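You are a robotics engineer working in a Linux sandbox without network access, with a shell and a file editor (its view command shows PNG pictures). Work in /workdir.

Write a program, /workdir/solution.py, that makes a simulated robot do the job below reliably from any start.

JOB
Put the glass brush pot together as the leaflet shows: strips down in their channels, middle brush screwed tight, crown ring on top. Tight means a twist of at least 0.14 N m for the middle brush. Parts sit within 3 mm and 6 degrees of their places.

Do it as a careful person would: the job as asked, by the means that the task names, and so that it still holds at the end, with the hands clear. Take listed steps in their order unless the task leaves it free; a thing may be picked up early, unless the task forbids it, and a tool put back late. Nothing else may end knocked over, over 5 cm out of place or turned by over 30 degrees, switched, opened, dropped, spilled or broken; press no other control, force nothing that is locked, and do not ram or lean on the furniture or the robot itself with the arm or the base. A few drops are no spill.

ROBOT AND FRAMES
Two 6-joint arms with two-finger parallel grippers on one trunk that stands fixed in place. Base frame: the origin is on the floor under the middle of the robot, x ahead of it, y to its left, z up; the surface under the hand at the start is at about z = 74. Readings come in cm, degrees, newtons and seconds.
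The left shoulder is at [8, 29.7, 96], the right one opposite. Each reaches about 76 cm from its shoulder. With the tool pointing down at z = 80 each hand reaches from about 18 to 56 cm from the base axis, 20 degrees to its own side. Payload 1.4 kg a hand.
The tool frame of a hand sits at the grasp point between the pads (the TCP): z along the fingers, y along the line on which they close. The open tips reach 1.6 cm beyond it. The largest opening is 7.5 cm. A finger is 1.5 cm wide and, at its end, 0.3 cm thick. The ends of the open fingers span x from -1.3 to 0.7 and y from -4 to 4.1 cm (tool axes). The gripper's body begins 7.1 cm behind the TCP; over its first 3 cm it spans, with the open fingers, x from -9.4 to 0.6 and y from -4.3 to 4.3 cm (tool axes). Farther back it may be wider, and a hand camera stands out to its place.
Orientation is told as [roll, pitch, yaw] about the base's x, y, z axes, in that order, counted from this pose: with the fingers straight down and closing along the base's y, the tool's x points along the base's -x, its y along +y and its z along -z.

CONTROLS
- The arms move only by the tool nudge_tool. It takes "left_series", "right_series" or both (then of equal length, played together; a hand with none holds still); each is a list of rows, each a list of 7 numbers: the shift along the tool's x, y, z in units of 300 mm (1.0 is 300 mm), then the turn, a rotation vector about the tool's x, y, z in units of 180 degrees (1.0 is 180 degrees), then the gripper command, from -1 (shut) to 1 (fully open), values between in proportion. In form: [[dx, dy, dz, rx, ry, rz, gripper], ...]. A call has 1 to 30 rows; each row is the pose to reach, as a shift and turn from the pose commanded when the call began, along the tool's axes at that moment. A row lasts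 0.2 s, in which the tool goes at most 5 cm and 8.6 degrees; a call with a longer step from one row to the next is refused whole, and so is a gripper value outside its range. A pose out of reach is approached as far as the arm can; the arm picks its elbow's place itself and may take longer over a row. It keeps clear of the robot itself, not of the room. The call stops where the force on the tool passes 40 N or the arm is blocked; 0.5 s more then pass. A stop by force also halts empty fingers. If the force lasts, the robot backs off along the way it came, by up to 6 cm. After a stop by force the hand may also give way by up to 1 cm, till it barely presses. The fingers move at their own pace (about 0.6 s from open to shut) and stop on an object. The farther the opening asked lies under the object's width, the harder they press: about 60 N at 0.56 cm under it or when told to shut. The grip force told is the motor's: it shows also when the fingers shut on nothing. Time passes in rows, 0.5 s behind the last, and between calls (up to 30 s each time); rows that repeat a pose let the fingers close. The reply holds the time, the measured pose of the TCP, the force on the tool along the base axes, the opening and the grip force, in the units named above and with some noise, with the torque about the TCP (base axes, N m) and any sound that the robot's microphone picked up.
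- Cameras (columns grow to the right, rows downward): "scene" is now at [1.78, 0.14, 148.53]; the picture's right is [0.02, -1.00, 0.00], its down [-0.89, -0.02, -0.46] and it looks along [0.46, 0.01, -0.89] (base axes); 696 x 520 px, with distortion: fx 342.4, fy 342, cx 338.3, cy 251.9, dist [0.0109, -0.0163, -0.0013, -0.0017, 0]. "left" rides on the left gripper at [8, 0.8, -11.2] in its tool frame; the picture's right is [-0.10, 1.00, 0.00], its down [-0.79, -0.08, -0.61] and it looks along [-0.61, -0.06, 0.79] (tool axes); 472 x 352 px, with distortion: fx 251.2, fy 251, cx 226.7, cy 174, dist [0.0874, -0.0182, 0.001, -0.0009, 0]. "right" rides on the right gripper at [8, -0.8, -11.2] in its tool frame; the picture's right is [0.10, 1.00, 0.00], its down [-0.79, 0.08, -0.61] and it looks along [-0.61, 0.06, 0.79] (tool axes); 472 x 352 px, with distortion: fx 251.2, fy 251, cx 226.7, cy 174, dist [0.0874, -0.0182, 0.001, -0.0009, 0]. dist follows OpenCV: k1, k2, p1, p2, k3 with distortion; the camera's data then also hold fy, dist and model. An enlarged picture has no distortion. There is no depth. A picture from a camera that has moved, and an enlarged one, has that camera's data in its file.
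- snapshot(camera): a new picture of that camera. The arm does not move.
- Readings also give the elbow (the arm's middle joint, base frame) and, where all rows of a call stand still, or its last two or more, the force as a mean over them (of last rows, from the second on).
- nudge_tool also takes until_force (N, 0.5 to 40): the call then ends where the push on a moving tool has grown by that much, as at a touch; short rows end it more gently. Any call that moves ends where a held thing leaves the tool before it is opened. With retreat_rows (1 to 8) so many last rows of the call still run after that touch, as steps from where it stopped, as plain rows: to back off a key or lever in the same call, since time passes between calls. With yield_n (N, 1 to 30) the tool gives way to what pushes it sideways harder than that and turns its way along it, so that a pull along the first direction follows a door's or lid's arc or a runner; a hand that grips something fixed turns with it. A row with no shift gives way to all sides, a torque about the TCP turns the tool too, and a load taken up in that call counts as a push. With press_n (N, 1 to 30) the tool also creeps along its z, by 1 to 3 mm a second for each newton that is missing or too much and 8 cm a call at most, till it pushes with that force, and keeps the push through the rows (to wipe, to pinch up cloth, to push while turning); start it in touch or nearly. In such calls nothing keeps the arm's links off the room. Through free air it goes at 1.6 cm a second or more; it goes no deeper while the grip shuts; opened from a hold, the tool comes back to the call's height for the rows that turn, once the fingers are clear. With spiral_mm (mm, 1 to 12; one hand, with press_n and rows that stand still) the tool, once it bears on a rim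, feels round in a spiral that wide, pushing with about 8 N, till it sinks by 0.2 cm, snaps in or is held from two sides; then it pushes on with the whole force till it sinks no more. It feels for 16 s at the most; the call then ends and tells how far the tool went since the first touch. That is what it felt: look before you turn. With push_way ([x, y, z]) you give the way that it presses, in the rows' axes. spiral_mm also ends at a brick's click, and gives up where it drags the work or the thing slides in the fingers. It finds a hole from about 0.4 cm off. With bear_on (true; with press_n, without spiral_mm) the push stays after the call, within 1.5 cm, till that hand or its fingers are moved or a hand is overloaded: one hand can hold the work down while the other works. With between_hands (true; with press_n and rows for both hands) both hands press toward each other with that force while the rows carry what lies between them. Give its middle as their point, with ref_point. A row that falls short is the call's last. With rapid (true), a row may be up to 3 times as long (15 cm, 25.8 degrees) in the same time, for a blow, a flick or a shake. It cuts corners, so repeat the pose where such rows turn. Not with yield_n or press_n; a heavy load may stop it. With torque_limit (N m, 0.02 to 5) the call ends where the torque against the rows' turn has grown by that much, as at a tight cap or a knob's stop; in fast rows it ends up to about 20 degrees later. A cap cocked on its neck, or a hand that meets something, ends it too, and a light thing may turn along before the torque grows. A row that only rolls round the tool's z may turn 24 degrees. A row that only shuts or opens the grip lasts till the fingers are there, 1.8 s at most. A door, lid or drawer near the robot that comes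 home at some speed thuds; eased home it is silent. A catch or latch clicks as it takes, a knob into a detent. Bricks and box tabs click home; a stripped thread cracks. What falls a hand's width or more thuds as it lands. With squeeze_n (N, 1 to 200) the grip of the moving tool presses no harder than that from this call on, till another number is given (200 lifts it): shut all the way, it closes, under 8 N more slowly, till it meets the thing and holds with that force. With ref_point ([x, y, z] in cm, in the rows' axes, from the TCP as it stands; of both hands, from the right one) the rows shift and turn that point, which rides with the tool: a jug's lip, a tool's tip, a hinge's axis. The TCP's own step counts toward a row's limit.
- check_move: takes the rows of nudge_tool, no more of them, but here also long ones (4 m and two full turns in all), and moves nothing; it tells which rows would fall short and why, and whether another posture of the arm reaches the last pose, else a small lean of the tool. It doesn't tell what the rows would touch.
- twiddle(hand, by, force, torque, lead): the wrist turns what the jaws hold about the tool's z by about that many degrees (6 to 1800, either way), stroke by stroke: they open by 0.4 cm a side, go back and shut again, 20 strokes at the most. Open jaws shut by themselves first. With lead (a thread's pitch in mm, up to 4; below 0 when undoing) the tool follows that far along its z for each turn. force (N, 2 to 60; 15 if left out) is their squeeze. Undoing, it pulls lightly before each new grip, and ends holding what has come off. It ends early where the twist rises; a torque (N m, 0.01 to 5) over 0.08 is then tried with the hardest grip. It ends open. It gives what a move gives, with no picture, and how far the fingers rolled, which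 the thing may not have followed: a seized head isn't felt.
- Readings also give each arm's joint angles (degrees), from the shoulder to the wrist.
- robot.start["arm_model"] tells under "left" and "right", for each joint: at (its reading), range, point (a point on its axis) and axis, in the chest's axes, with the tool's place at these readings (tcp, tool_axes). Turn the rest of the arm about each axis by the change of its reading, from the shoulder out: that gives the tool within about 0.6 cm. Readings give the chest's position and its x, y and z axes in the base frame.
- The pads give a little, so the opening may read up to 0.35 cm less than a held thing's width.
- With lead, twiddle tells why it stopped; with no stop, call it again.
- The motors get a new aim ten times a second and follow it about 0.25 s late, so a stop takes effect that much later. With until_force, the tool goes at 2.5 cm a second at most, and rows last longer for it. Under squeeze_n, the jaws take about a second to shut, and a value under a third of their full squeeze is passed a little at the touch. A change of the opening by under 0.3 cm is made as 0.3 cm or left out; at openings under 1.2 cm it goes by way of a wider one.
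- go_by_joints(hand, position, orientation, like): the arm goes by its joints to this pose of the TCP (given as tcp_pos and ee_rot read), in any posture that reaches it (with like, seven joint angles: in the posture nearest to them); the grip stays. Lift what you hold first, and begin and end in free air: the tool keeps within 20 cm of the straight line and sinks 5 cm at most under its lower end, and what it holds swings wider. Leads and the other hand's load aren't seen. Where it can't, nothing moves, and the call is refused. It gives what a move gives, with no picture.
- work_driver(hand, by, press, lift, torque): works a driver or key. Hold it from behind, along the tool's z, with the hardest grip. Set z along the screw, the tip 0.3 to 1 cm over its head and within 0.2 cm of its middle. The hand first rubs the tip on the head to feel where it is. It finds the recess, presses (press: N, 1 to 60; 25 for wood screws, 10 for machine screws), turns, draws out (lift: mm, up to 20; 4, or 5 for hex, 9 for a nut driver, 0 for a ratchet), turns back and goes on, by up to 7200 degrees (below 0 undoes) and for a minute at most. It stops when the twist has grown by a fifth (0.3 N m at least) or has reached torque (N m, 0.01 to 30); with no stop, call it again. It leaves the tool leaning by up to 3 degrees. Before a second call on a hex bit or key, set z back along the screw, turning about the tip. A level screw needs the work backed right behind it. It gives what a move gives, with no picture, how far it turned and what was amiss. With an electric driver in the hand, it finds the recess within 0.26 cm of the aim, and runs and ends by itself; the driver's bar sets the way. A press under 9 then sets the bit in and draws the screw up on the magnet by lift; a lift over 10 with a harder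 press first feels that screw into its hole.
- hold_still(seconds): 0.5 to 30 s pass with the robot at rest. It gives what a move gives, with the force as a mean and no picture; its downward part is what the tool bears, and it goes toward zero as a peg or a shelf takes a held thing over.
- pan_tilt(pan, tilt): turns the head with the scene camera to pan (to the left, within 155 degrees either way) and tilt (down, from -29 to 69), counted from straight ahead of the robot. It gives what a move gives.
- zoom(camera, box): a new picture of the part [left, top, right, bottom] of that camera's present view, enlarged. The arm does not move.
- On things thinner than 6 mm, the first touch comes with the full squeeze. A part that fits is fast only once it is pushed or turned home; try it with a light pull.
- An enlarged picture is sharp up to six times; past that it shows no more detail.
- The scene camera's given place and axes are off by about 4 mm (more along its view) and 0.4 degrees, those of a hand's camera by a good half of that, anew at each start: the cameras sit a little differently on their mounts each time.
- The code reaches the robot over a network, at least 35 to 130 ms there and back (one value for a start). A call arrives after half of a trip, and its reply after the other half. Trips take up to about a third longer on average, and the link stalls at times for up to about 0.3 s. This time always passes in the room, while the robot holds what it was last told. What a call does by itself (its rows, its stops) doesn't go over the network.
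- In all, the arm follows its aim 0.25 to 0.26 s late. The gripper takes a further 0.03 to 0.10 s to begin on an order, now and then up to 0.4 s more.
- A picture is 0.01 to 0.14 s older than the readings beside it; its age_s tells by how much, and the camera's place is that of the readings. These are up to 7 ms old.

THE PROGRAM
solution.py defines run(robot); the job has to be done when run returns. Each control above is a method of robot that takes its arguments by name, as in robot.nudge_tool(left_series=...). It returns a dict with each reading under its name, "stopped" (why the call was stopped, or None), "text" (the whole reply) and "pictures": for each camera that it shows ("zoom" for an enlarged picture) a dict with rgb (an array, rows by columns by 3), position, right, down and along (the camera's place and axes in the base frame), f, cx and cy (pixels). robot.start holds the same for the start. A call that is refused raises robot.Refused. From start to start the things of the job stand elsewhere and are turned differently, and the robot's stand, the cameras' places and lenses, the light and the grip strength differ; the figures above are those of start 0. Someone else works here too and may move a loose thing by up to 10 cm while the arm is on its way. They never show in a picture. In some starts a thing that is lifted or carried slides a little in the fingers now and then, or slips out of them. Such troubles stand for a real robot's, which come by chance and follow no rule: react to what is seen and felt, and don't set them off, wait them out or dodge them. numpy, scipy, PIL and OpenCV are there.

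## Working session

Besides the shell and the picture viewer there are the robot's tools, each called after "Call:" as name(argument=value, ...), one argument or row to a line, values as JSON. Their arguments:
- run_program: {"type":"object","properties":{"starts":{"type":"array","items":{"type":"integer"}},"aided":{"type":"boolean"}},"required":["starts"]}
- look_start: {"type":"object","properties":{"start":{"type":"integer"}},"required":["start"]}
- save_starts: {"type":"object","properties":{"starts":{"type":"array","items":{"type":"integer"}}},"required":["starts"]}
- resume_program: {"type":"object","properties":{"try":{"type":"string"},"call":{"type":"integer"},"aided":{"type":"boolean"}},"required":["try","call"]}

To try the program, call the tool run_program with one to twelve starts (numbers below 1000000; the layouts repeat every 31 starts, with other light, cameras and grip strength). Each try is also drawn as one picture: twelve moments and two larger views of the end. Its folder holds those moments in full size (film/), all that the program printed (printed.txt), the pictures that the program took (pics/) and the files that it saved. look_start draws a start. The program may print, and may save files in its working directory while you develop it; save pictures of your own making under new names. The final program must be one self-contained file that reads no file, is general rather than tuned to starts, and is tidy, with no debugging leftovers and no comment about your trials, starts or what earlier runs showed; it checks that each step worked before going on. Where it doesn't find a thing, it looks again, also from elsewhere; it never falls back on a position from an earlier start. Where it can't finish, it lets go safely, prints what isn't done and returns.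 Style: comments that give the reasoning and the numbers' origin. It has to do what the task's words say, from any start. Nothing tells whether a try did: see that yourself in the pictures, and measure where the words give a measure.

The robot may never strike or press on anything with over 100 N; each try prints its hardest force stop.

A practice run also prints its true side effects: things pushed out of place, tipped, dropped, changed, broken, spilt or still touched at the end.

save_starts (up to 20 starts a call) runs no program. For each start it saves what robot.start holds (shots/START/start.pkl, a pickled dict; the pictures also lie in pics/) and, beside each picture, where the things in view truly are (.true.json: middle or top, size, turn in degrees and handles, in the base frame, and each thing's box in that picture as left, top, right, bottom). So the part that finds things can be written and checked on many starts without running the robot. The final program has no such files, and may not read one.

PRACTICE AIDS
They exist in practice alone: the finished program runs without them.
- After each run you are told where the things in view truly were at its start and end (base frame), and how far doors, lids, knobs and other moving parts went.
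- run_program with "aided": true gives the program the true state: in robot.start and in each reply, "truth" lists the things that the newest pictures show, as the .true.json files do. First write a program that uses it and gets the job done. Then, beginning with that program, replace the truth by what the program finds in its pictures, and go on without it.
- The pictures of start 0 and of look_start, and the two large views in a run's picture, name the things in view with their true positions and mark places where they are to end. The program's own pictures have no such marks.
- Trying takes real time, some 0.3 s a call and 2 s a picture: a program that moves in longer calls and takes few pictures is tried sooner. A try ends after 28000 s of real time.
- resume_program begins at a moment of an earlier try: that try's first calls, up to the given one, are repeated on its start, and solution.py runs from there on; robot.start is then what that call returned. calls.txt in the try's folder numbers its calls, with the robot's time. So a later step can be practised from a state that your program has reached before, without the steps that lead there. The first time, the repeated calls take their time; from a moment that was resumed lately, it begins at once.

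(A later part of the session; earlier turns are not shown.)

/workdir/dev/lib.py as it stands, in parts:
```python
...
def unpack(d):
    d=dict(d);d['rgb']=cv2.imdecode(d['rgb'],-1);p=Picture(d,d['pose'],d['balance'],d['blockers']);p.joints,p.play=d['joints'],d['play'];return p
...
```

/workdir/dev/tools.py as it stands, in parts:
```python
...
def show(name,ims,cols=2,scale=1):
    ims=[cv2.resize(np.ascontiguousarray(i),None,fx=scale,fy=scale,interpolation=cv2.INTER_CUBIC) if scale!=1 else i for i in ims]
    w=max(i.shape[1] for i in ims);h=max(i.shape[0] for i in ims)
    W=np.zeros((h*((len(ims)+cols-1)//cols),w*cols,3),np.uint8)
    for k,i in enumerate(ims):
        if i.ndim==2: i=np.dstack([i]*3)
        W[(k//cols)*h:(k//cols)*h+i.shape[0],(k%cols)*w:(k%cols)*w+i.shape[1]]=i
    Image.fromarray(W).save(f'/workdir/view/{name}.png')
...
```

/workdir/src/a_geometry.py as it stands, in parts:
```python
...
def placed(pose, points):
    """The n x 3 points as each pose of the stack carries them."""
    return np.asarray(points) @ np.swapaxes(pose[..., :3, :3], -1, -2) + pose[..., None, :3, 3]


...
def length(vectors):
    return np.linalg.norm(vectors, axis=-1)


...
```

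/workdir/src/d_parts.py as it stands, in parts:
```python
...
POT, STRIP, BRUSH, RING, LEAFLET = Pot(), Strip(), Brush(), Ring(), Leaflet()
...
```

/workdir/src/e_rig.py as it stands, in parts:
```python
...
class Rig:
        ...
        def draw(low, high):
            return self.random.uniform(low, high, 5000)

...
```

```bash
cd /workdir; cat src/d_parts.py src/e_rig.py
```

```text
# ---------------------------------------------------------------- the things, measured on enlarged pictures

def flat_outline(eye, points, normals):
    """Outline of a level face, from its edge points and the directions out of the face."""
    outward = unit(np.cross(np.cross(normals, UP), points - eye))
    return points, outward * np.sign((outward * normals).sum(1))[:, None]


def circle(radius, z, angles):
    """Edge points of a level circle; a radius below zero makes it a hole's edge."""
    around = spin(Z, angles)[:, :3, 0]
    return around * abs(radius) + z * UP, around * np.sign(radius)


class Pot:
    """Origin in the middle of the rim, x toward one of the six channels."""
    RIM = 86.8
    SLOT = 6.75    # radius of a channel's slot, which is 0.5 deep and 2.5 wide
    FLOOR = -11.4
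    POST = 3.5     # top of the post
    blocks = [tube(6.2, 7.8, -12.8, 0), tube(-8.8, 8.8, -12.8, FLOOR), tube(-0.6, 0.6, FLOOR, POST)]

    def __init__(self):
        edges = [circle(7.8, 0, np.arange(0, 60, 3.0)), circle(-7.4, 0, np.linspace(15, 45, 10))]
        # Half a channel's top face, as (from, to, outward, points): the slot's back and side,
        # the lip's two faces and end, and the channel's outer side.
        for start, end, normal, count in [
                ((7.0, 0.15), (7.0, 1.05), (-1, 0), 4), ((6.68, 1.25), (6.9, 1.25), (0, -1), 2),
                ((6.2, 0.98), (6.2, 1.42), (-1, 0), 3), ((6.5, 0.95), (6.5, 1.12), (1, 0), 2),
                ((6.37, 0.8), (6.37, 0.8), (0, -1), 1), ((6.35, 1.56), (7.05, 1.56), (0, 1), 4)]:
            points = np.c_[np.linspace(start, end, count), np.zeros(count)]
            normals = np.tile((*normal, 0), (count, 1))
            edges += [(points * (1, side, 1), normals * (1, side, 1)) for side in (1, -1)]
        six = spin(Z, np.arange(0, 360, 60))
        self.edges = [placed(six, np.vstack(column)).reshape(-1, 3) for column in zip(*edges)]
        self.rim = circle(7.8, 0, np.arange(0, 360, 30))[0]
        self.corners = tube(0, 7.8, self.FLOOR, 0).corners()

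    def outline(self, eye):
        return [(lit_teal, *flat_outline(eye, *self.edges))]


class Part:
    """A thing that is searched for and may be gripped.

    blocks are its shape as an obstacle, balls its shape as a load, skins its colours, rests the
    attitudes that it may be found in, and strides how far a search steps (cm, rad; its own axes).
    """
    floor = TABLE + 0.2  # between the bare table and a tray's floor
    headings = (0, 360)

    def __init__(self):
        self.corners = np.vstack([block.corners() for block in self.blocks])
        self.corners = self.corners[ConvexHull(self.corners).vertices]
        self.middle = (self.corners.min(0) + self.corners.max(0)) / 2


class Strip(Part):
    """Origin at the blade's tip, z toward the head, x along the bristles."""
    name = "strip"
    BLADE = Block((-0.2, -1.2, 0), (0.2, 1.2, 11.4))
    HEAD = Block((-0.5, -1.2, 11.4), (0.8, 1.2, 13.0))
    BRISTLES = Block((0.25, -0.95, 1.7), (2.9, 0.95, 10.1))
    blocks = [BLADE, HEAD, BRISTLES]
    balls = np.vstack([beads((0, y, 0.5), (0, y, 10.5), 0.5, 9) for y in (-0.7, 0.7)] + [
        beads((0.15, -0.5, 12.2), (0.15, 0.5, 12.2), 0.85, 2), beads((1.8, 0, 2.7), (1.8, 0, 9.1), 1.2, 5)])
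    # On either edge, on its bristles or its back, propped up half way between, or upright.
    rests = np.concatenate([spin(Y, 90) @ spin(Z, [0, 0, 0, 90, 90, 90, 270, 270, 270, 180, 45, 135, 225, 315]),
                            spin(Y, 20) @ spin(Z, [0, 90, 180, 270])])
    strides = np.array([0.3, 0.3, 1.2, 0.07, 0.07, 0.3])

    def __init__(self):
        super().__init__()
        tip = Block((-0.09, -0.85, 0), (0.09, 0.85, 0.01)).corners()[::2]
        self.solids = [Solid(np.vstack([tip, Block((-0.2, -1.2, 0.8), (0.2, 1.2, 11.4)).corners()])),
                       Solid(self.HEAD.corners())]
        self.tufts = Solid(np.vstack([Block((0.21, -0.75, 1.7), (0.3, 0.75, 10.1)).corners()[[0, 1, 4, 5]],
                                      Block((2.9, -1.45, 1.5), (3.0, 1.45, 10.3)).corners()]))
        self.skins = [Skin(redness, [self.BLADE, self.HEAD], 0.95, screen=self.BRISTLES),
                      Skin(bristliness, [self.BRISTLES], 1.4, worth=0.5, screen=self.BLADE)]

    def outline(self, eye):
        return [(redness, *joint_outline(eye, self.solids, [self.tufts]))]


class Brush(Part):
    """Origin at the mouth of its bore, z toward the knob."""
    name = "middle brush"
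    KNOB, STEM, BRISTLES = tube(-1.52, 1.52, 12.4, 15.4), tube(-1.12, 1.12, 0, 12.4), tube(-2.5, 2.5, 0.6, 11.7)
    blocks = [KNOB, STEM, BRISTLES]
    balls = np.vstack([beads((0, 0, 2.6), (0, 0, 9.7), 2.6, 4), [(0, 0, 1.0, 1.1), (0, 0, 13.9, 1.7)]])
    rests = spin(Y, [90, 90, 0])
    strides = np.array([0.5, 0.5, 0.7, 0.12, 0.12, 0.0])

    def __init__(self):
        super().__init__()
        self.knob, self.stem, self.bristles = (Solid(block.corners()) for block in self.blocks)
        self.skins = [Skin(yellowness, [self.KNOB], 1.0, worth=3.0), Skin(blackness, [self.BRISTLES], 1.6)]

    def outline(self, eye):
        return [(yellowness, *joint_outline(eye, [self.knob], [self.bristles, self.stem])),
                (blackness, *joint_outline(eye, [self.stem, self.bristles], [self.knob]))]


class Ring(Part):
    """Origin in the middle of its top face."""
    name = "crown ring"
    blocks = [tube(5.4, 8.3, -3.1, 0)]
    balls = np.c_[circle(6.85, -1.55, np.arange(0, 360, 15))[0], np.full(24, 1.6)]
    rests = np.eye(4)[None]
    floor = TABLE + 0.4
    strides = np.array([1.5, 1.5, 0.0, 0.0, 0.0, 0.0])

    def __init__(self):
        super().__init__()
        # Both edges of the top face are chamfered by 0.3.
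        self.edges = [np.vstack(column) for column in
                      zip(*(circle(radius, -0.3, np.arange(0, 360, 3.0)) for radius in (8.3, -5.4)))]
        self.skins = [Skin(whiteness, [tube(5.6, 8.1, -0.01, 0)], 1.2),
                      Skin(whiteness, [tube(3.5, 5.0, -0.31, -0.3), tube(8.7, 9.5, -0.31, -0.3)], 1.5, worth=-0.7)]

    def outline(self, eye):
        return [(brightness, *flat_outline(eye, *self.edges))]


class Tray(Part):
    """Origin on the table under its middle; y is its longer way, on which the fittings stand."""
    rests = np.eye(4)[None]
    floor = TABLE
    strides = np.array([2.0, 2.0, 0.0, 0.0, 0.0, 0.15])

    def __init__(self, fittings):
        floor = Block((-12, -14, 0), (12, 14, 0.4))
        rims = [Block((-12, y - 0.3, 0), (12, y + 0.3, 0.9)) for y in (-13.7, 13.7)]
        rims += [Block((x - 0.3, -14, 0), (x + 0.3, 14, 0.9)) for x in (-11.7, 11.7)]
        self.blocks = [floor] + rims + fittings
        self.fittings = fittings
        super().__init__()
        self.rim = Solid(Block((-12, -14, 0.2), (12, 14, 0.7)).corners(), 0.6)
        self.skins = [Skin(brownness, [Block((-12, -14, 0.5), (12, 14, 0.51))], 2.0),
                      Skin(bristliness, fittings, 1.2, worth=3.0)]

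    def outline(self, eye):
        return [(brownness, *self.rim.outline(eye))]


class Leaflet(Part):
    """A white board that leans back; origin in the middle of its foot, y away from the reader."""
    LEAN = spin(X, -27.5)
    blocks = [Block((-21, 0, 0), (21, 0.5, 29.7)).at(LEAN)]
    rests = np.eye(4)[None]
    headings = (-130, -50)
    strides = np.array([3.0, 3.0, 0.0, 0.0, 0.0, 0.1])

    def __init__(self):
        super().__init__()
        beside = [Block((-21, 0, -3), (21, 0.01, -0.5)), Block((-24, 0, 0), (-21.5, 0.01, 15)),
                  Block((21.5, 0, 0), (24, 0.01, 15))]
        self.skins = [Skin(whiteness, self.blocks, 2.0),
                      Skin(whiteness, [block.at(self.LEAN) for block in beside], 2.0, worth=-1.0)]


POT, STRIP, BRUSH, RING, LEAFLET = Pot(), Strip(), Brush(), Ring(), Leaflet()
STRIP_TRAY = Tray([Block((x - 1.6, y - 0.6, 0.4), (x + 1.6, y + 0.6, 4.4)) for x in (-6.9, 0, 6.9) for y in (-3.7, 7.8)])
RING_TRAY = Tray([Block((-6.5, -9.9, 0.4), (-5.5, -8.9, 5.4))])

# ---------------------------------------------------------------- what stands where

PLATE = Block((-20, -41, 60), (16.5, 41, 89.3))  # the robot's own, on which its arms stand
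MAST = tube(-5, 5, 89, 160)


class Thing:
    """A part at a place."""

    def __init__(self, part, pose, covariance=None):
        self.part, self.pose, self.covariance = part, pose, covariance
        self.failures = 0
        self.seen_in = None  # the wide picture that it was found in

    @property
    def blocks(self):
        return [block.at(self.pose) for block in self.part.blocks]

    @property
    def corners(self):
        return placed(self.pose, self.part.corners)


class Bench:
    """All that is known of the table."""

    def __init__(self):
        self.pot = None
        self.furniture = []  # trays and leaflet
        self.cloth = []      # blocks
        self.loose = []
        self.seated = []

    def blocks(self, without=None):
        things = ([self.pot] if self.pot else []) + self.furniture + self.loose + self.seated
        return [PLATE, MAST] + self.cloth + [b for thing in things if thing is not without for b in thing.blocks]

    def covered(self, picture, without=None):
        """The pixels in which nothing new is to be looked for."""
        bodies = [PLATE.corners(), self.pot.corners]
        for thing in self.furniture:
            bodies += [block.at(thing.pose).corners() for block in getattr(thing.part, "fittings", thing.part.blocks)]
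        for thing in self.loose + self.seated:
            if thing is not without:
                bodies += [block.corners() for block in thing.blocks]
        return shadow(picture, bodies, 1) | picture.hidden()


def room(blocks, balls):
    """Least gap between (a stack of) sets of balls and the blocks or the table."""
    middles = balls[..., :3].astype(np.float32)
    gaps = middles[..., 2] - TABLE
    for block in blocks:
        gaps = np.minimum(gaps, block.gap(middles))
    return (gaps - balls[..., 3]).min(-1)


# ---------------------------------------------------------------- moving and looking

class Rig:
    """The robot: its cameras, and the moves of its arms."""

    def __init__(self, robot, bench):
        self.robot, self.bench = robot, bench
        self.left, self.right = self.arms = Arm("left", robot.start), Arm("right", robot.start)
        self.lenses = robot.start["pictures"]
        self.balances = {name: white_balance(lens["rgb"]) for name, lens in self.lenses.items()}
        self.head = camera_pose(self.lenses["scene"])
        self.random = np.random.default_rng(0)

    def other(self, arm):
        return self.right if arm is self.left else self.left

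    def bodies(self, arms):
        return np.vstack([arm.balls(arm.joints, load=arm.load) for arm in arms])

    def picture(self, arm, points, margin):
        """An enlarged picture of the points, by the arm's camera or (arm is None) the head's."""
        name, pose = (arm.name, arm.camera(arm.joints, arm.play)) if arm else ("scene", self.head)
        lens = self.lenses[name]
        size = np.array(np.shape(lens["rgb"])[1::-1])
        local = placed(inverse(pose), points)
        depth = np.maximum(local[:, 2:], 3)
        flat = np.clip(np.vstack([local[:, :2] - margin, local[:, :2] + margin]) / np.vstack([depth, depth]), -1.1, 1.1)
        square = (flat ** 2).sum(1, keepdims=True)
        pixels = flat * (1 + lens["dist"][0] * square + lens["dist"][1] * square ** 2) * lens["f"]
        pixels = np.clip(pixels + (lens["cx"], lens["cy"]), 0, size)
        half = size * np.clip((np.ptp(pixels, axis=0) / size).max(), 1 / 6, 1) / 2
        middle = np.clip((pixels.min(0) + pixels.max(0)) / 2, half, size - half)
        box = [int(value) for value in np.r_[middle - half, middle + half]]
        data = self.robot.zoom(camera=name, box=box)["pictures"]["zoom"]
        picture = Picture(data, pose, self.balances[name], np.vstack([a.balls(a.joints) for a in self.arms]))
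        if arm:
            picture.joints, picture.play = arm.joints, arm.play
        return picture

    def take(self, reply):
        for arm in self.arms:
            arm.read(reply)
        return reply

    def send(self, arm, path, **options):
        """Follow a path of joint angles in one call, and tell why it stopped early, if it did."""
        twists = to_twist(inverse(arm.as_read(arm.aim)) @ arm.as_read(np.asarray(path)))
        grip = 2 * arm.opening / OPEN - 1
        rows = [[*(twist[:3] / 30), *(twist[3:] / np.pi), grip] for twist in twists]
        reply = self.take(self.robot.nudge_tool(**{arm.name + "_series": np.round(rows, 6).tolist()}, **options))
        # After a stop the robot takes back its command to about where the hand is.
        arm.aim = arm.joints.copy() if reply["stopped"] else np.array(path[-1])
        return reply["stopped"]

    def glide(self, arm, way, pace, **options):
        """Go along a way (joints for shares from 0 to 1), at most pace cm and twice as many degrees a row."""
        poses = arm.as_read(way(np.linspace(0, 1, 21)))
        cm, degrees = distance(poses[:-1], poses[1:])
        if np.isnan(cm).any():
            raise Setback("the way is out of reach")
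        if pace > 4:
            options["rapid"] = True
        # The first and the last two rows are shorter, so that the soft arm doesn't swing.
        steps = np.r_[1 / 3, 2 / 3, np.ones(max(int(20 * max(cm.max(), degrees.max() / 2) / pace) - 1, 0)), 2 / 3, 1 / 3]
        path = way(np.cumsum(steps) / steps.sum())
        # A call takes 30 rows, and a rotation vector tells no more than half a turn.
        for piece in np.array_split(path, max(len(path) // 30, int(degrees.sum() / 170)) + 1):
            stopped = self.send(arm, piece, **options)
            if stopped:
                return stopped
        return None

    def line(self, arm, tool, pace=2.0, **options):
        """Straight to a true pose of the tool, keeping up the lead that the command has over the joints."""
        start, lead = arm.links(arm.joints)[3], arm.aim - arm.joints
        return self.glide(arm, lambda shares: arm.solve(between(start, tool, shares)) + lead, pace, **options)

    def reach(self, arm, tool, tolerance=0.1, pace=2.0):
        """Go straight there, and then lead the soft joints on till the readings have arrived."""
        stopped = self.line(arm, tool, pace)
        for _ in range(5):
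            cm, degrees = distance(arm.tool, tool)
            if stopped or cm > 1.5:
                raise Setback(f"the {arm.name} arm is held back ({stopped})")
            if max(cm, degrees / 5) < tolerance:
                break
            stopped = self.send(arm, [arm.aim + arm.solve(tool, arm.play) - arm.joints] * 2)

    def grip(self, arm, opening, **options):
        arm.opening = float(np.clip(opening, 0, OPEN))
        self.send(arm, [arm.aim] * 2, **options)

    def clearance(self, arm, joints, blocks, opening=None, load=None, other=True):
        """For each posture, the least gap to the blocks, to the arm's own links and to the other arm."""
        balls = arm.balls(joints, opening, load)
        gaps = np.minimum(room(blocks, balls), ball_gap(balls[..., :6, :], balls[..., 11:, :]) + 1)
        return np.minimum(gaps, ball_gap(balls, self.bodies([self.other(arm)]))) if other else gaps

    def travel(self, arm, goal, margin=2.5, blocks=None):
        """Go to a posture round all obstacles, in legs that are straight in the joints."""
        blocks = self.bench.blocks() if blocks is None else blocks
        for stop in self.route(arm, goal, margin, blocks):
            start = arm.aim.copy()
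            stopped = self.glide(arm, lambda shares: start + np.outer(shares, stop - start), 4 if arm.part else 8)
            if stopped:
                raise Setback(f"the {arm.name} arm was stopped on its way ({stopped})")

    def route(self, arm, goal, margin, blocks):
        """The shortest way over a net of postures, whose legs are tested only when they are needed."""
        ends = np.array([arm.joints, goal])
        if abs(ends[0] - ends[1]).max() < 0.5:
            return []

        def gaps(joints):
            return self.clearance(arm, joints, blocks, load=arm.load)

        # An end may lie nearer to things than the margin; the gap asked for then grows from there.
        end_gaps, end_tools = gaps(ends) - 0.15, arm.as_read(ends)

        def is_clear(joints):
            cm, degrees = distance(end_tools[:, None], arm.as_read(joints))
            return gaps(joints) >= np.minimum((end_gaps[:, None] + 0.12 * cm + 0.02 * degrees).min(0), margin)

        def leg_is_clear(a, b):
            return is_clear(np.linspace(a, b, int(abs(a - b) @ REACH_PER_DEGREE / 2.5) + 3)).all()

        if leg_is_clear(*ends):
            return [goal]
        for count in (40, 150):
            steps = self.random.normal(0, 4, (count, 1, 3)) + self.random.uniform(0, 16, (count, 1, 1)) * UP
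            near = joints_for(inverse(arm.foot) @ shift(*np.moveaxis(steps, -1, 0)) @ end_tools).reshape(-1, 6)
            mixed = ends[0] + self.random.random((2 * count, 6)) * (ends[1] - ends[0])
            nodes = np.vstack([near, mixed + self.random.normal((0, -15, -10, 0, 0, 0), 22, mixed.shape)])
            nodes = nodes[joint_room(nodes) > 3]
            nodes = np.vstack([ends, nodes[is_clear(nodes)]])
            costs = length((nodes[:, None] - nodes) * REACH_PER_DEGREE) + 6
            costs[0, 1] = costs[1, 0] = np.inf
            passed = set()
            for _ in range(2 * count):
                before, way = dijkstra(costs, indices=1, return_predecessors=True)[1], [0]
                while way[-1] not in (1, -9999):
                    way.append(before[way[-1]])
                if way[-1] != 1:
                    break
                for a, b in zip(way, way[1:]):
                    if (a, b) not in passed and not leg_is_clear(nodes[a], nodes[b]):
                        costs[a, b] = costs[b, a] = np.inf
                        break
                    passed.add((a, b))
                else:
                    return nodes[way[1:]]
        raise Setback(f"no free way for the {arm.name} arm")

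    def park(self, margin=2.5, blocks=None):
        # The hand that is farther out on its own side goes first, and leaves room for the other.
        for arm in sorted(self.arms, key=lambda arm: -arm.side * arm.tool[Y, 3]):
            self.travel(arm, arm.parked, margin, blocks)

    def viewpoints(self, arm, points, cm, elevation):
        """Random postures from which the arm's camera sees most of the points past its own fingers.

        Gives the postures, the camera's places and the share of the points seen.
        """
        def draw(low, high):
            return self.random.uniform(low, high, 5000)

        cameras = (shift(*points.mean(0)) @ spin(Z, draw(0, 360)) @ spin(Y, 90 + draw(*elevation)) @ shift(z=-draw(*cm))
                   @ spin(Z, draw(0, 360)) @ spin(X, draw(-22, 0)) @ spin(Y, draw(-20, 20)))
        joints = arm.solve(cameras @ inverse(arm.mount))
        reached = joint_room(joints) > 5
        joints, cameras = joints[reached], cameras[reached]
        local = placed(inverse(cameras), points)
        # The picture reaches 41 degrees to the sides and 33 up and down.
        seen = (abs(local[..., :2]) < local[..., 2:] * (0.82, 0.62)).all(-1)
        fingers = placed_balls(inverse(arm.mount), hand_balls(arm.gap))
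        seen &= ~blocked(np.zeros(3), local.reshape(-1, 3), fingers).reshape(seen.shape)
        shares = seen.mean(1)
        good = shares > 0.75 * shares.max(initial=1e-3)
        return joints[good], cameras[good, :3, 3], shares[good]

    def go_to_best(self, arm, postures, scores, margin, blocks, in_view=None):
        """Go to the best posture that is in the clear and leaves the head its view of some points."""
        postures = postures[np.argsort(-scores)[:250]]
        postures = postures[self.clearance(arm, postures, blocks) > margin]
        if in_view is not None:
            hiding = [blocked(self.head[:3, 3], in_view, balls + [0, 0, 0, 0.5]).any() for balls in arm.balls(postures)]
            postures = postures[np.argsort(hiding, kind="stable")]
        for posture in postures[:3]:
            try:
                self.route(arm, posture, margin, blocks)
            except Setback:
                continue
            return self.travel(arm, posture, margin, blocks)
        raise Setback(f"the {arm.name} camera finds no place to look from")
```

```bash
cd /workdir; cat src/f_survey.py dev/wrap.py dev/e5.py dev/lib.py dev/t_find.py; ls runs
```

```text
# ---------------------------------------------------------------- calibrating and finding things

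def area(near, far, right, left, top=TABLE + 4):
    return Block((near, right, TABLE), (far, left, top))


# All that the arms can reach of the table, and its two halves, which overlap by a strip's length.
TABLE_AREA, LEFT_AREA, RIGHT_AREA = area(15, 100, -68, 64), area(15, 80, -14, 64), area(15, 76, -68, 2)
# Until all things are known, the arms stay above the tallest of them, the brush on its peg.
UNEXPLORED = area(15, 100, -75, 70, top=TABLE + 14)


def largest_patch(mask):
    count, labels, stats, _ = cv2.connectedComponentsWithStats(cv2.morphologyEx(np.uint8(mask), cv2.MORPH_OPEN, np.ones((3, 3))))
    if count < 2:
        return np.zeros((0, 2))
    return np.argwhere(labels == 1 + stats[1:, cv2.CC_STAT_AREA].argmax())[:, ::-1]


def turn_onto(direction, target, point):
    """The least turn about a point that takes one direction onto another."""
    turn = Rotation.align_vectors([target], [direction])[0].as_matrix()
    return frame(turn, point - turn @ point)


class Surveyor:
    """Fills the bench with what the cameras find."""

    def __init__(self, rig):
        self.rig, self.bench = rig, rig.bench

    def settle_in(self):
        """Find the pot and the furniture, and calibrate the head's camera and both arms on the pot."""
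        rig = self.rig
        rig.park(blocks=[PLATE, MAST, UNEXPLORED])
        for pan, tilt in ((0, 58), (15, 50), (-15, 64)):
            rig.robot.pan_tilt(pan=pan, tilt=tilt)
            rig.head = camera_pose(rig.robot.snapshot(camera="scene")["pictures"]["scene"])
            if self.find_pot():
                break
        else:
            raise Setback("the pot isn't to be seen")
        self.find_furniture()
        for arm in rig.arms:
            self.calibrate(arm)

    def find_pot(self):
        rig = self.rig
        wide = rig.picture(None, TABLE_AREA.corners(), 0)
        patch = largest_patch(wide.map(tealness) > 0.5)
        if len(patch) < 500:
            return False
        x, y, _ = wide.at_height(patch.mean(0), Pot.RIM + Pot.FLOOR / 2)
        rough = shift(x, y, Pot.RIM)
        close = rig.picture(None, placed(rough, POT.rim), 2.0)
        found = max((fit(POT, [close], rough @ spin(Z, turn), spread((1, 1, 0.5), (0.6, 0.6, 8)), 1.0)
                     for turn in range(0, 60, 12)), key=lambda found: found.share)
        if found.share < 0.75:
            return False
        # The pot stands level at a known height, and that corrects the camera's given pose.
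        correction = turn_onto(found.pose[:3, 2], UP, close.eye)
        correction[Z, 3] += Pot.RIM - (correction @ found.pose)[Z, 3]
        rig.head = correction @ rig.head
        self.bench.pot = Thing(POT, correction @ found.pose)
        return True

    def find_furniture(self):
        bench = self.bench
        wide = self.rig.picture(None, TABLE_AREA.corners(), 0)
        x, y, _ = bench.pot.pose[:3, 3]
        behind = shadow(wide, [area(x + 10, x + 45, y - 30, y + 30, TABLE + 20).corners()])
        poses = Evidence(LEAFLET, [wide], [bench.covered(wide)]).hunt(behind, 1000, 12)
        bench.furniture += [Thing(LEAFLET, pose) for pose in poses[:1]]
        for tray, side in ((STRIP_TRAY, area(22, 75, y + 10, 55)), (RING_TRAY, area(22, 75, -62, y - 10))):
            picture = self.rig.picture(None, side.corners(), 3)
            unknown = bench.covered(picture) | (picture.map(redness) > 0.5)
            for pose in Evidence(tray, [picture], [unknown]).hunt(shadow(picture, [side.corners()]), 1500, 20)[:1]:
                bench.furniture.append(Thing(tray, fit(tray, [picture], pose, spread((1, 1, 0.02), (0.05, 0.05, 3)), 0.8).pose))
        cloth = largest_patch((wide.map(blueness) > 0.5) & shadow(wide, [TABLE_AREA.corners()]))
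        if len(cloth) > 500:
            # A heap: low at its hem, and about 9 cm high from 5 cm farther in.
            low, high = np.percentile(wide.at_height(cloth, TABLE + 1.5)[:, :2], (1.5, 98.5), axis=0)
            bench.cloth = [area(low[X] + inset, high[X] - inset, low[Y] + inset, high[Y] - inset, TABLE + height)
                           for inset, height in ((1, 2), (3, 5), (6, 9))]

    def calibrate(self, arm):
        """Look at the pot from five postures, each unlike the earlier ones."""
        rig, pot = self.rig, self.bench.pot
        blocks = self.bench.blocks() + [UNEXPLORED]
        visited = []
        while len(arm.sightings) < 5:
            if len(visited) == 10:
                raise Setback(f"the {arm.name} camera doesn't make out the pot")
            postures, _, shares = rig.viewpoints(arm, placed(pot.pose, POT.rim), (24, 40), (38, 80))
            # The first looks are the most uncertain: they keep farther off and take in more.
            early = len(arm.sightings) < 2
            scores = 100 * shares - length(postures - arm.joints) / 3
            if visited:
                scores += length((postures[:, None] - np.array(visited)) * (1, 1, 1, 1, 1, 0.6)).min(1)
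            rig.go_to_best(arm, postures, scores, 5.0 if early else 3.5, blocks)
            visited.append(arm.joints)
            picture = rig.picture(arm, pot.corners, 5.0) if early else rig.picture(arm, placed(pot.pose, POT.rim), 2.5)
            self.sight_pot(arm, picture)
        rig.travel(arm, arm.parked, blocks=blocks)

    def sight_pot(self, arm, picture):
        """Fit the pot in a hand camera's picture. That calibrates the arm, and tells the camera's true pose."""
        pot, known = self.bench.pot.pose, len(arm.sightings)
        expected = pot
        if known < 2:
            patch = largest_patch(picture.map(tealness) > 0.5)
            outline = np.argwhere(shadow(picture, [self.bench.pot.corners]))[:, ::-1]
            if len(patch) < 500 or len(outline) < 500:
                return None
            expected = turn_onto(*unit(picture.rays([outline.mean(0), patch.mean(0)])), picture.eye) @ pot
        cm, degrees = (1.0, 3.0) if known < 3 else (0.5, 1.5) if known < 5 else (0.25, 0.7)
        found = search(POT, [picture], expected, spread(cm, degrees), 1.2 * cm, 25, 0.8)
        if found.share < 0.65 or found.counts[0] < 100:
            return None
        arm.calibrate(picture, pot, found.pose, found.covariance)
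        return pot @ inverse(found.pose) @ picture.pose

    def update(self, part, count):
        """See to it that the bench knows where this many loose parts of the kind lie, or as many as are seen."""
        rig, bench = self.rig, self.bench
        rig.park()
        self.forget(part, None)
        for side in (LEFT_AREA, RIGHT_AREA)[::1 if part is STRIP else -1]:
            wide = rig.picture(None, side.corners(), 0)
            wide.side = side
            self.forget(part, wide)
            if self.gather(part, count, wide, side):
                return

    def forget(self, part, wide):
        pass

    def gather(self, part, count, wide, side):
        """Look for parts in a wide picture, and examine each; tell whether there are enough now."""
        bench = self.bench
        where = shadow(wide, [side.corners()])
        for _ in range(count + 2):
            if sum(thing.part is part for thing in bench.loose) >= count:
                return True
            evidence = Evidence(part, [wide], [bench.covered(wide)])
            poses = evidence.hunt(where)
            if not poses or evidence.likeness(poses[0][None])[0] < 3:
                return False
            thing = self.examine(Thing(part, poses[0]))
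            thing.seen_in = wide
            bench.loose.append(thing)
        return False

    def examine(self, rough):
        """One picture leaves depth and slant open, and a strip's ends look alike: look from two sides."""
        rig, bench, part = self.rig, self.bench, rough.part
        middle = placed(rough.pose, [part.middle])[0]
        arm = rig.left if middle[Y] > -3 else rig.right
        points = placed(rough.pose, part.balls[:, :3])
        postures, eyes, shares = rig.viewpoints(arm, points[::3], (28, 42), (35, 85))
        apart = np.degrees(np.arccos(unit(eyes - middle) @ unit(rig.head[:3, 3] - middle)))
        sights = np.linspace(middle, eyes, 12, axis=1)[:, 1:]
        open_view = room(bench.blocks(), np.concatenate([sights, np.zeros_like(sights[..., :1])], -1))
        scores = (40 * shares - abs(apart - 45) / 2 + 6 * np.minimum(open_view, 1.5) - length(eyes - middle) / 2
                  - abs(postures - arm.joints) @ REACH_PER_DEGREE / 15)
        rig.go_to_best(arm, postures, scores, 2.0, bench.blocks() + [UNEXPLORED], points)
        pictures = [rig.picture(camera, rough.corners, 3.0) for camera in (None, arm)]
        return self.locate(rough, pictures)

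    def locate(self, rough, pictures):
        part = rough.part
        evidence = Evidence(part, pictures, [self.bench.covered(picture) for picture in pictures])
        poses = evidence.hunt(shadow(pictures[0], [rough.corners]))
        found = fit(part, pictures, poses[0], spread(0.5, (5, 5, 15)), 0.5)
        return Thing(part, found.pose, found.covariance)

# ---- development wrapper
import pickle, time as _time
np.set_printoptions(precision=2,suppress=True,linewidth=160)
_LOG=[];_T0=_time.time();_C0=_time.process_time();_STATE={'calls':0,'truth':None}
def say(*a):
    line=f'[{_STATE["calls"]} {_time.time()-_T0:.0f}s cpu{_time.process_time()-_C0:.0f}] '+' '.join(str(x) for x in a)
    open('trace.txt','a').write(line+'\n')
def _pack(p): return dict(rgb=p.raw,f=p.focal,cx=p.centre[0],cy=p.centre[1],pose=p.pose.copy(),balance=p.balance,blockers=p.blockers,joints=p.joints,play=p.play,n=p.n)
_pinit=Picture.__init__
def _init(self,data,pose,balance,blockers):
    _pinit(self,data,pose,balance,blockers);self.raw=cv2.imencode('.png',np.asarray(data['rgb']))[1];self.balance=balance;self.n=_STATE['calls']
Picture.__init__=_init
def keep(kind,**kw):
    with open('log.pkl','ab') as f: pickle.dump(dict(kind=kind,n=_STATE['calls'],truth=_STATE['truth'],**kw),f)
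class _Proxy:
    def __init__(s,r): s._r=r;s.start=r.start;s.Refused=r.Refused
    def __getattr__(s,name):
        f=getattr(s._r,name)
        def g(**kw):
            r=f(**kw);_STATE['calls']+=1
            if r.get('truth'): _STATE['truth']=r['truth']
            extra=[l for l in r['text'].split('\n') if l.strip() and l.split(':')[0] not in r and 'allow a turn' not in l and 'pics/' not in l and not l.startswith(('chest','head pan'))]
            if name not in('zoom','snapshot') and (r.get('stopped') or extra): say('   !',name,r.get('stopped'),' | '.join(extra)[:300])
            _STATE['last']=r
            return r
        return g
_cal=Arm.calibrate
def _calibrate(self,picture,pot,seen,cov):
    before=to_twist(inverse(pot)@seen);_cal(self,picture,pot,seen,cov)
    after=to_twist(inverse(pot)@self.camera(picture.joints,picture.play)@inverse(picture.pose)@seen)
    say('cal',self.name,len(self.sightings),'q',picture.joints.round(),'before',before[:3],np.degrees(before[3:]),'after',after[:3],np.degrees(after[3:]))
Arm.calibrate=_calibrate
def _things(ts): return [(_name(t.part),t.pose.copy()) for t in ts]
def _name(p): return [k for k in('POT','STRIP','BRUSH','RING','LEAFLET','STRIP_TRAY','RING_TRAY') if globals()[k] is p][0]
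def _bench(b): return dict(pot=b.pot.pose,furniture=_things(b.furniture),cloth=[(c.low,c.high) for c in b.cloth],loose=_things(b.loose),seated=_things(b.seated))
_loc=Surveyor.locate
def _locate(self,rough,pictures):
    t=_loc(self,rough,pictures)
    keep('locate',part=_name(rough.part),rough=rough.pose,pictures=[_pack(p) for p in pictures],bench=_bench(self.bench),pose=t.pose if t else None)
    say('located',_name(rough.part),None if t is None else (placed(t.pose,[t.part.middle])[0],t.pose[:3,2],t.pose[:3,0]))
    return t
Surveyor.locate=_locate
def run(robot):
    bench=Bench();rig=Rig(_Proxy(robot),bench);sv=Surveyor(rig)
    sv.settle_in()
    for a in rig.arms: say(a.name,a.errors)
    sv.update(STRIP,6);sv.update(BRUSH,1);sv.update(RING,1)
    keep('end',bench=_bench(bench),errors=[a.errors for a in rig.arms],sightings=[a.sightings for a in rig.arms],head=rig.head)
    say('done')
import glob
for f in sorted(glob.glob('/workdir/src/[a-z]_*.py')): exec(compile(open(f).read(),f,'exec'))
from dev.tools import survey, show, load, pics
import pickle,time,sys
np.set_printoptions(precision=2,suppress=True,linewidth=160)
def draw(pic,items,scale=2,im=None):
    if im is None: im=cv2.resize(np.clip(pic.rgb,0,255).astype(np.uint8),None,fx=scale,fy=scale,interpolation=cv2.INTER_CUBIC)
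    for model,pose in items:
        for c,p,o in model.outline(placed(inverse(pose),[pic.eye])[0]):
            for u in (pic.project(placed(pose,p))+.5)*scale-.5: cv2.circle(im,tuple(np.round(np.clip(u,-1e4,1e4)*16).astype(int)),14,(255,255,0) if model is not BRUSH else (0,255,0),-1,cv2.LINE_AA,4)
        if model is STRIP:
            p,o=STRIP.tufts.outline(placed(inverse(pose),[pic.eye])[0])
            for u in (pic.project(placed(pose,p))+.5)*scale-.5: cv2.circle(im,tuple(np.round(np.clip(u,-1e4,1e4)*16).astype(int)),12,(0,255,255),-1,cv2.LINE_AA,4)
        for b in getattr(model,'fittings',[]):
            for u in (pic.project(placed(pose,b.corners()))+.5)*scale-.5: cv2.circle(im,tuple(np.round(u*16).astype(int)),24,(0,255,0),-1,cv2.LINE_AA,4)
    return im
def log(path):
    out=[]
    with open(f'/workdir/runs/{path}/log.pkl','rb') as f:
        while True:
            try: out.append(pickle.load(f))
            except EOFError: return out
def unpack(d):
    d=dict(d);d['rgb']=cv2.imdecode(d['rgb'],-1);p=Picture(d,d['pose'],d['balance'],d['blockers']);p.joints,p.play=d['joints'],d['play'];return p
def unbench(d):
    b=Bench();th=lambda l:[Thing(globals()[n],p) for n,p in l]
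    b.pot=Thing(POT,d['pot']);b.furniture=th(d['furniture']);b.cloth=[Block(*c) for c in d['cloth']];b.loose=th(d['loose']);b.seated=th(d['seated']);return b
from dev.lib import *
def setup(s):
    L=survey(s);bal=white_balance(L[0]['pic']['rgb'])
    P=[Picture(e['pic'],camera_pose(e['pic']),bal,np.zeros((0,4))) for e in L]
    wide=P[4]
    n,lab,st,cen=cv2.connectedComponentsWithStats(cv2.morphologyEx(np.uint8(wide.map(tealness)>.5),cv2.MORPH_OPEN,np.ones((3,3))))
    k=1+st[1:,4].argmax();pl=wide.at_height(cen[k],81.1)
    fits=[fit(POT,[P[1]],shift(pl[0],pl[1],Pot.RIM)@spin(Z,y),spread((1,1,.5),(.6,.6,8)),1.0) for y in range(0,60,12)]
    f=max(fits,key=lambda f:f.share)
    lev=frame(Rotation.align_vectors([UP],[f.pose[:3,2]])[0].as_matrix(),(0,0,0))
    e=P[1].eye;C=shift(*e)@lev@shift(*-e);C=shift(z=Pot.RIM-(C@f.pose)[2,3])@C
    for p in P: p.pose=C@p.pose
    return L,P,C@f.pose,f,C
if __name__=='__main__':
  for s in range(21):
    t0=time.time();L,P,pot,f,C=setup(s);t=[t for t in L[1]['truth'] if t['name']=='brush pot'][0]
    print(s,f.share,pot[:2,3]-t['centre'][:2],(np.degrees(np.arctan2(pot[1,0],pot[0,0]))-t['yaw']+90+30)%60-30,np.degrees(to_twist(C)[3:]),f.pose[2,3]-86.8,time.time()-t0)
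002_start1
004_start0
005_start0
006_start0
007_start0
007_start3
008_start0
009_start0
009_start1
009_start10
009_start2
009_start3
009_start4
009_start5
009_start6
009_start7
009_start8
009_start9
010_start11
010_start12
010_start13
010_start14
010_start15
010_start16
010_start17
010_start18
010_start19
010_start20
011_start0
012_start13
012_start14
012_start17
012_start2
012_start3
012_start4
```

View /workdir/start0/pics/000_scene.png

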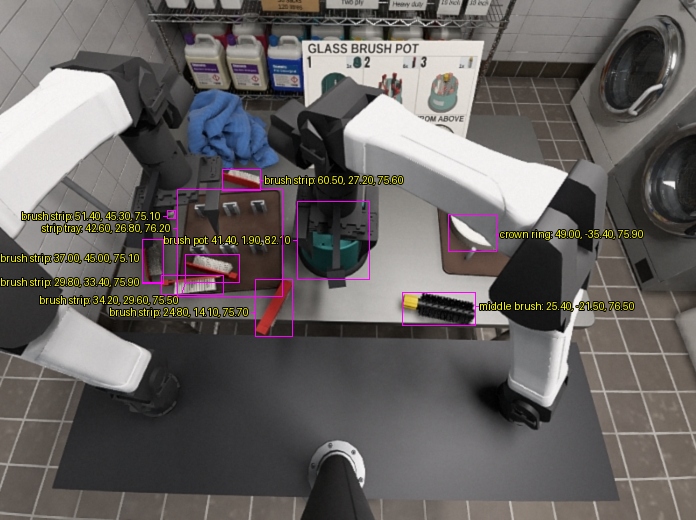

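```bash
cd /workdir; cat > /tmp/a.py <<'E'
from dev.lib import *
L=log('012_start4')
print([ (e['kind'],e.get('part')) for e in L])
for t in L[0]['truth']: print(t)
E
PYTHONPATH=. python /tmp/a.py; cat runs/012_start14/trace.txt | cut -c1-200; cat dev/tools.py; ls runs/012_start4 runs/012_start4/film
```

```text
[11 30s cpu3] cal left 1 q [-22.  17. -11. -36. -27.  29.] before [ 0.25 -0.39  0.33] [-0.34 -1.23 -1.81] after [0. 0. 0.] [ 0.02  0.02 -0.02]
[14 37s cpu4] cal left 2 q [ -63.   -8.   54. -120.   27. -112.] before [0.66 0.51 0.  ] [-0.37  0.39  1.53] after [ 0.01 -0.01 -0.01] [-0.03  0.02  0.08]
[16 41s cpu4] cal left 3 q [ -68.   57.  -55.  -20.   53. -113.] before [-0.05  0.15 -0.25] [0.08 0.28 0.13] after [-0.02  0.01  0.01] [-0.04  0.06  0.04]
[18 45s cpu5] cal left 4 q [ -40.   23.   -1.  -56.   -1. -110.] before [-0.34 -0.08  0.2 ] [ 0.02 -0.02 -0.23] after [-0.02  0.    0.1 ] [ 0.06 -0.02 -0.01]
[20 50s cpu5] cal left 5 q [-67.  18.   2. -40.  59. -77.] before [-0.03 -0.05 -0.02] [ 0.05 -0.06 -0.06] after [-0.01 -0.03 -0.02] [ 0.03 -0.04 -0.04]
[24 59s cpu6] cal right 1 q [  2.   0.  -0. -22.  26. -24.] before [-0.55 -0.31 -1.48] [-0.72  3.07 -0.31] after [-0.   -0.    0.01] [-0.    0.07  0.02]
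[27 66s cpu6] cal right 2 q [ 60. -12.  53. -94. -63. 111.] before [ 0.31 -0.51  0.53] [-0.64 -0.22 -0.39] after [-0.   -0.    0.01] [-0.03  0.01 -0.  ]
[29 70s cpu7] cal right 3 q [ 65.  51. -41. -10. -63.  65.] before [0.43 0.25 0.98] [ 0.1  -0.33  0.75] after [0.01 0.01 0.01] [0.04 0.04 0.07]
[31 74s cpu7] cal right 4 q [ 26.  18. -27. -12.  -4.  96.] before [ 0.14 -0.06  0.09] [-0.04  0.4   0.1 ] after [ 0.02 -0.01  0.03] [0.02 0.25 0.07]
[33 78s cpu7] cal right 5 q [ 33. -18.  22. -52.  -4. 112.] before [ 0.05 -0.07  0.02] [-0.01  0.19  0.1 ] after [ 0.02 -0.02  0.02] [-0.    0.14  0.08]
[35 83s cpu7] left [-0.02  0.56  0.58 -0.25 -0.82  2.43  0.25 -0.18 -0.04 -0.01  0.    0.   -0.06  0.19  0.    0.01 -0.02 -0.    0.    0.   -0.   -0.11]
[35 83s cpu7] right [-0.78 -0.5  -0.39 -1.95  2.69 -0.11 -0.04  0.01  0.04  0.    0.    0.   -1.23 -0.6  -0.25 -0.01  0.   -0.    0.01  0.   -0.   -0.04]
[40 96s cpu10] located STRIP (array([55.4 , 27.95, 75.73]), array([ 0.69, -0.72, -0.  ]), array([ 0.01,  0.01, -1.  ]))
[43 105s cpu12] located STRIP (array([62.37, 20.  , 76.44]), array([ 0.93,  0.37, -0.  ]), array([ 0.14, -0.37, -0.92]))
[46 114s cpu15] located STRIP (array([52.78, 22.07, 75.82]), array([ 0.15, -0.99, -0.01]), array([ 0.02,  0.01, -1.  ]))
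[49 123s cpu17] located STRIP (array([40.37, 28.41, 75.33]), array([ 0.39, -0.92, -0.  ]), array([-0.92, -0.38, -0.1 ]))
[52 133s cpu20] located STRIP (array([45.03, 21.28, 76.06]), array([ 0.78,  0.62, -0.06]), array([-0.58,  0.7 , -0.42]))
[55 144s cpu23] located STRIP (array([48.01, 20.19, 75.26]), array([0.18, 0.98, 0.01]), array([ 0.98, -0.18, -0.09]))
[61 156s cpu24] located BRUSH (array([ 41.48, -31.9 ,  81.8 ]), array([ 0.13, -0.1 ,  0.99]), array([-0.79, -0.61,  0.04]))
[66 168s cpu27] located RING (array([ 54.04, -42.35,  75.95]), array([ 0.03, -0.01,  1.  ]), array([-0.99, -0.16,  0.03]))
[66 168s cpu27] done
import sys; sys.path.insert(0,'/workdir/dev')
from base0 import *
from PIL import Image
from scipy.optimize import least_squares
from scipy.ndimage import map_coordinates
def load(run):
    import glob
    return pickle.load(open(glob.glob(f'/workdir/runs/{run:03d}_*')[0]+'/log.pkl','rb'))
class Cam:
    def __init__(s,p):
        s.p=np.array(p['position'],float);s.R=np.array([p['right'],p['down'],p['along']],float);s.f=p['f'];s.c=np.array([p['cx'],p['cy']]);s.rgb=p['rgb']
        u,_,vt=np.linalg.svd(s.R);s.R=u@vt
    def proj(s,P):
        d=(np.asarray(P)-s.p)@s.R.T;return d[...,:2]/d[...,2:]*s.f+s.c
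    def ray(s,uv):
        uv=np.asarray(uv,float);d=np.concatenate([(uv-s.c)/s.f,np.ones(uv.shape[:-1]+(1,))],-1)@s.R;return d/np.linalg.norm(d,axis=-1,keepdims=True)
    def onz(s,uv,z):
        d=s.ray(uv);return s.p+d*((z-s.p[2])/d[...,2:])
def show(name,ims,cols=2,scale=1):
    ims=[cv2.resize(np.ascontiguousarray(i),None,fx=scale,fy=scale,interpolation=cv2.INTER_CUBIC) if scale!=1 else i for i in ims]
    w=max(i.shape[1] for i in ims);h=max(i.shape[0] for i in ims)
    W=np.zeros((h*((len(ims)+cols-1)//cols),w*cols,3),np.uint8)
    for k,i in enumerate(ims):
        if i.ndim==2: i=np.dstack([i]*3)
        W[(k//cols)*h:(k//cols)*h+i.shape[0],(k%cols)*w:(k%cols)*w+i.shape[1]]=i
    Image.fromarray(W).save(f'/workdir/view/{name}.png')
def rectify(cam,o,ex,ey,xr,yr,ppc,grid=1):
    xs=np.arange(xr[0],xr[1],1/ppc);ys=np.arange(yr[1],yr[0],-1/ppc)
    P=np.array(o)+xs[None,:,None]*np.array(ex)+ys[:,None,None]*np.array(ey)
    uv=cam.proj(P).astype(np.float32);im=cv2.remap(cam.rgb,uv[...,0],uv[...,1],cv2.INTER_CUBIC)
    if grid:
        o2=im.copy()
        for x in np.arange(np.ceil(xr[0]/grid)*grid,xr[1],grid):
            u=int(round((x-xr[0])*ppc));cv2.line(o2,(u,0),(u,im.shape[0]),(255,255,0),1);cv2.putText(im,f'{x:g}',(u+2,12),0,.4,(255,255,0))
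        for y in np.arange(np.ceil(yr[0]/grid)*grid,yr[1],grid):
            v=int(round((yr[1]-y)*ppc));cv2.line(o2,(0,v),(im.shape[1],v),(255,255,0),1);cv2.putText(im,f'{y:g}',(2,v-2),0,.4,(255,255,0))
        im=cv2.addWeighted(im,.7,o2,.3,0)
    return im
import json,glob
def pics(run,start='*'):
    out=[]
    for f in sorted(glob.glob(f'/workdir/runs/{run:03d}_start{start}/pics/*.png')):
        p=json.load(open(f[:-4]+'.json'));p['rgb']=np.array(Image.open(f).convert('RGB'));p['file']=f;out.append(p)
    return out
def survey(s):
    return pickle.load(open(f'/workdir/runs/{9 if s<11 else 10:03d}_start{s}/log.pkl','rb'))
runs/012_start4:
calls.txt
film
film.png
log.pkl
pics
printed.txt
solution.py
trace.txt

runs/012_start4/film:
00_0s.png
01_5s.png
02_12s.png
03_17s.png
04_22s.png
05_34s.png
06_39s.png
07_55s.png
08_64s.png
09_72s.png
10_87s.png
11_87s.pngTraceback (most recent call last):
  File "/tmp/a.py", line 1, in <module>
    from dev.lib import *
  File "/workdir/dev/lib.py", line 2, in <module>
    for f in sorted(glob.glob('/workdir/src/[a-z]_*.py')): exec(compile(open(f).read(),f,'exec'))
                                                           ~~~~^^^^^^^^^^^^^^^^^^^^^^^^^^^^^^^^^^
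  File "/workdir/src/a_geometry.py", line 11, in <module>
    import cv2
ModuleNotFoundError: No module named 'cv2'
```

```bash
cd /workdir; echo $PYTHONPATH; cat > py <<'E'
#!/bin/bash
cd /workdir; PYTHONPATH=/workdir:$PYTHONPATH exec python "$@"
E
chmod +x py; ./py /tmp/a.py
```

```text
[('locate', 'STRIP'), ('locate', 'STRIP'), ('locate', 'STRIP'), ('locate', 'STRIP'), ('locate', 'STRIP'), ('locate', 'STRIP'), ('locate', 'BRUSH'), ('locate', 'RING'), ('end', None)]
{'name': 'brush pot', 'centre': [39.5, -0.6, 82.1], 'size': [17.6, 17.6, 16.3], 'yaw': 86.0, 'tilt': 0, 'foot_top_z': [74.0, 90.3]}
{'name': 'brush strip', 'centre': [49.0, 32.9, 80.6], 'size': [2.4, 3.4, 13.0], 'yaw': 6.0, 'tilt': 11, 'foot_top_z': [73.9, 87.4]}
{'name': 'brush strip', 'centre': [26.9, 23.3, 76.7], 'size': [2.4, 3.4, 13.0], 'yaw': 115.0, 'tilt': 78, 'foot_top_z': [73.7, 79.8]}
{'name': 'brush strip', 'centre': [45.1, 20.2, 75.7], 'size': [2.4, 3.4, 13.0], 'yaw': 63.0, 'tilt': 95, 'foot_top_z': [73.5, 77.8]}
{'name': 'brush strip', 'centre': [20.6, 32.1, 75.1], 'size': [2.4, 3.4, 13.0], 'yaw': 144.0, 'tilt': 90, 'foot_top_z': [73.8, 76.5]}
{'name': 'brush strip', 'centre': [34.9, 26.5, 76.0], 'size': [2.4, 3.4, 13.0], 'yaw': -25.0, 'tilt': 86, 'foot_top_z': [74.2, 77.7]}
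{'name': 'brush strip', 'centre': [35.7, 38.6, 76.1], 'size': [2.4, 3.4, 13.0], 'yaw': 98.0, 'tilt': 90, 'foot_top_z': [74.4, 77.7]}
{'name': 'crown ring', 'centre': [39.9, -33.0, 75.9], 'size': [16.6, 16.6, 3.1], 'yaw': -92.0, 'tilt': 0, 'foot_top_z': [74.4, 77.5]}
{'name': 'middle brush', 'centre': [42.7, -14.8, 76.5], 'size': [5.2, 4.9, 15.4], 'yaw': -89.0, 'tilt': 90, 'foot_top_z': [74.0, 78.9]}
{'name': 'strip tray', 'centre': [40.1, 36.0, 76.2], 'size': [24.0, 28.0, 4.4], 'yaw': -84.0, 'tilt': 0, 'foot_top_z': [74.0, 78.4]}
{'name': 'ring tray', 'centre': [35.9, -31.4, 76.7], 'size': [24.0, 28.0, 5.4], 'yaw': -92.0, 'tilt': 0, 'foot_top_z': [74.0, 79.4]}
```

```bash
cd /workdir; cat > dev/t_loc.py <<'E'
from dev.lib import *
RUNS=['011_start0']+[f'012_start{s}' for s in (4,14,17,13,3,2)]
def truth_match(e,pose,part):
    name={'STRIP':'brush strip','BRUSH':'middle brush','RING':'crown ring'}[e['part']]
    c=placed(pose,[part.middle if part is not STRIP else (1.45,0,6.5)])[0]
    ts=[t for t in e['truth'] if t['name']==name]
    if not ts: return None,np.zeros(3)*np.nan
    t=min(ts,key=lambda t:length(np.array(t['centre'])-c))
    return t,c-t['centre']
if __name__=='__main__':
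  for r in sys.argv[1:]:
    ims=[]
    for e in log(r):
        if e['kind']!='locate' or e['part']!='STRIP': continue
        P=[unpack(p) for p in e['pictures']]
        t,d=truth_match(e,e['pose'],STRIP)
        print(r,d,'tilt',np.degrees(np.arccos(e['pose'][2,2])).round(),t['tilt'],t['yaw'],t['foot_top_z'],'bristle z',e['pose'][2,0].round(2))
        for p in P: ims.append(cv2.resize(draw(p,[(STRIP,e['pose'])],1),(464,346),interpolation=cv2.INTER_AREA))
    show('loc_'+r,ims,4)
E
./py dev/t_loc.py 012_start4 012_start14 012_start13
```

```text
012_start4 [-0.61  0.37 -0.5 ] tilt 78.0 78 115.0 [73.7, 79.8] bristle z -0.98
012_start4 [-0.49  0.49 -0.73] tilt 90.0 90 98.0 [74.4, 77.7] bristle z -1.0
012_start4 [-0.58  0.27 -0.55] tilt 96.0 95 63.0 [73.5, 77.8] bristle z -0.24
012_start4 [-0.72  0.27 -0.38] tilt 86.0 86 -25.0 [74.2, 77.7] bristle z -0.05
012_start4 [-0.32  0.17 -0.33] tilt 11.0 11 6.0 [73.9, 87.4] bristle z -0.18
012_start4 [-0.12  0.48 -0.17] tilt 94.0 90 144.0 [73.8, 76.5] bristle z -0.0
012_start14 [ 0.   -0.35 -0.62] tilt 90.0 90 44.0 [74.4, 77.7] bristle z -1.0
012_start14 [-0.8  -0.69 -0.09] tilt 90.0 90 -68.0 [74.3, 78.3] bristle z -0.92
012_start14 [-0.12 -0.33 -0.53] tilt 91.0 90 9.0 [74.4, 77.7] bristle z -1.0
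012_start14 [-0.36 -0.39 -0.2 ] tilt 90.0 90 20.0 [74.2, 76.9] bristle z -0.1
012_start14 [-0.32 -0.35 -1.34] tilt 93.0 74 162.0 [73.8, 80.8] bristle z -0.42
012_start14 [ 0.25 -0.45 -0.27] tilt 90.0 90 167.0 [74.2, 76.9] bristle z -0.09
012_start13 [0.36 0.02 0.15] tilt 92.0 90 174.0 [73.8, 76.5] bristle z -0.08
012_start13 [ 0.15  0.18 -0.51] tilt 99.0 99 -128.0 [73.5, 79.2] bristle z -0.98
012_start13 [ 0.25  0.45 -0.46] tilt 89.0 90 -82.0 [74.2, 77.6] bristle z -0.36
012_start13 [-0.3   0.3   0.27] tilt 90.0 90 -26.0 [74.2, 76.9] bristle z -0.12
012_start13 [0.41 0.26 0.02] tilt 89.0 88 -173.0 [73.6, 77.4] bristle z 0.16
012_start13 [ 0.58  0.29 -0.26] tilt 89.0 90 13.0 [73.8, 76.5] bristle z -0.09
```

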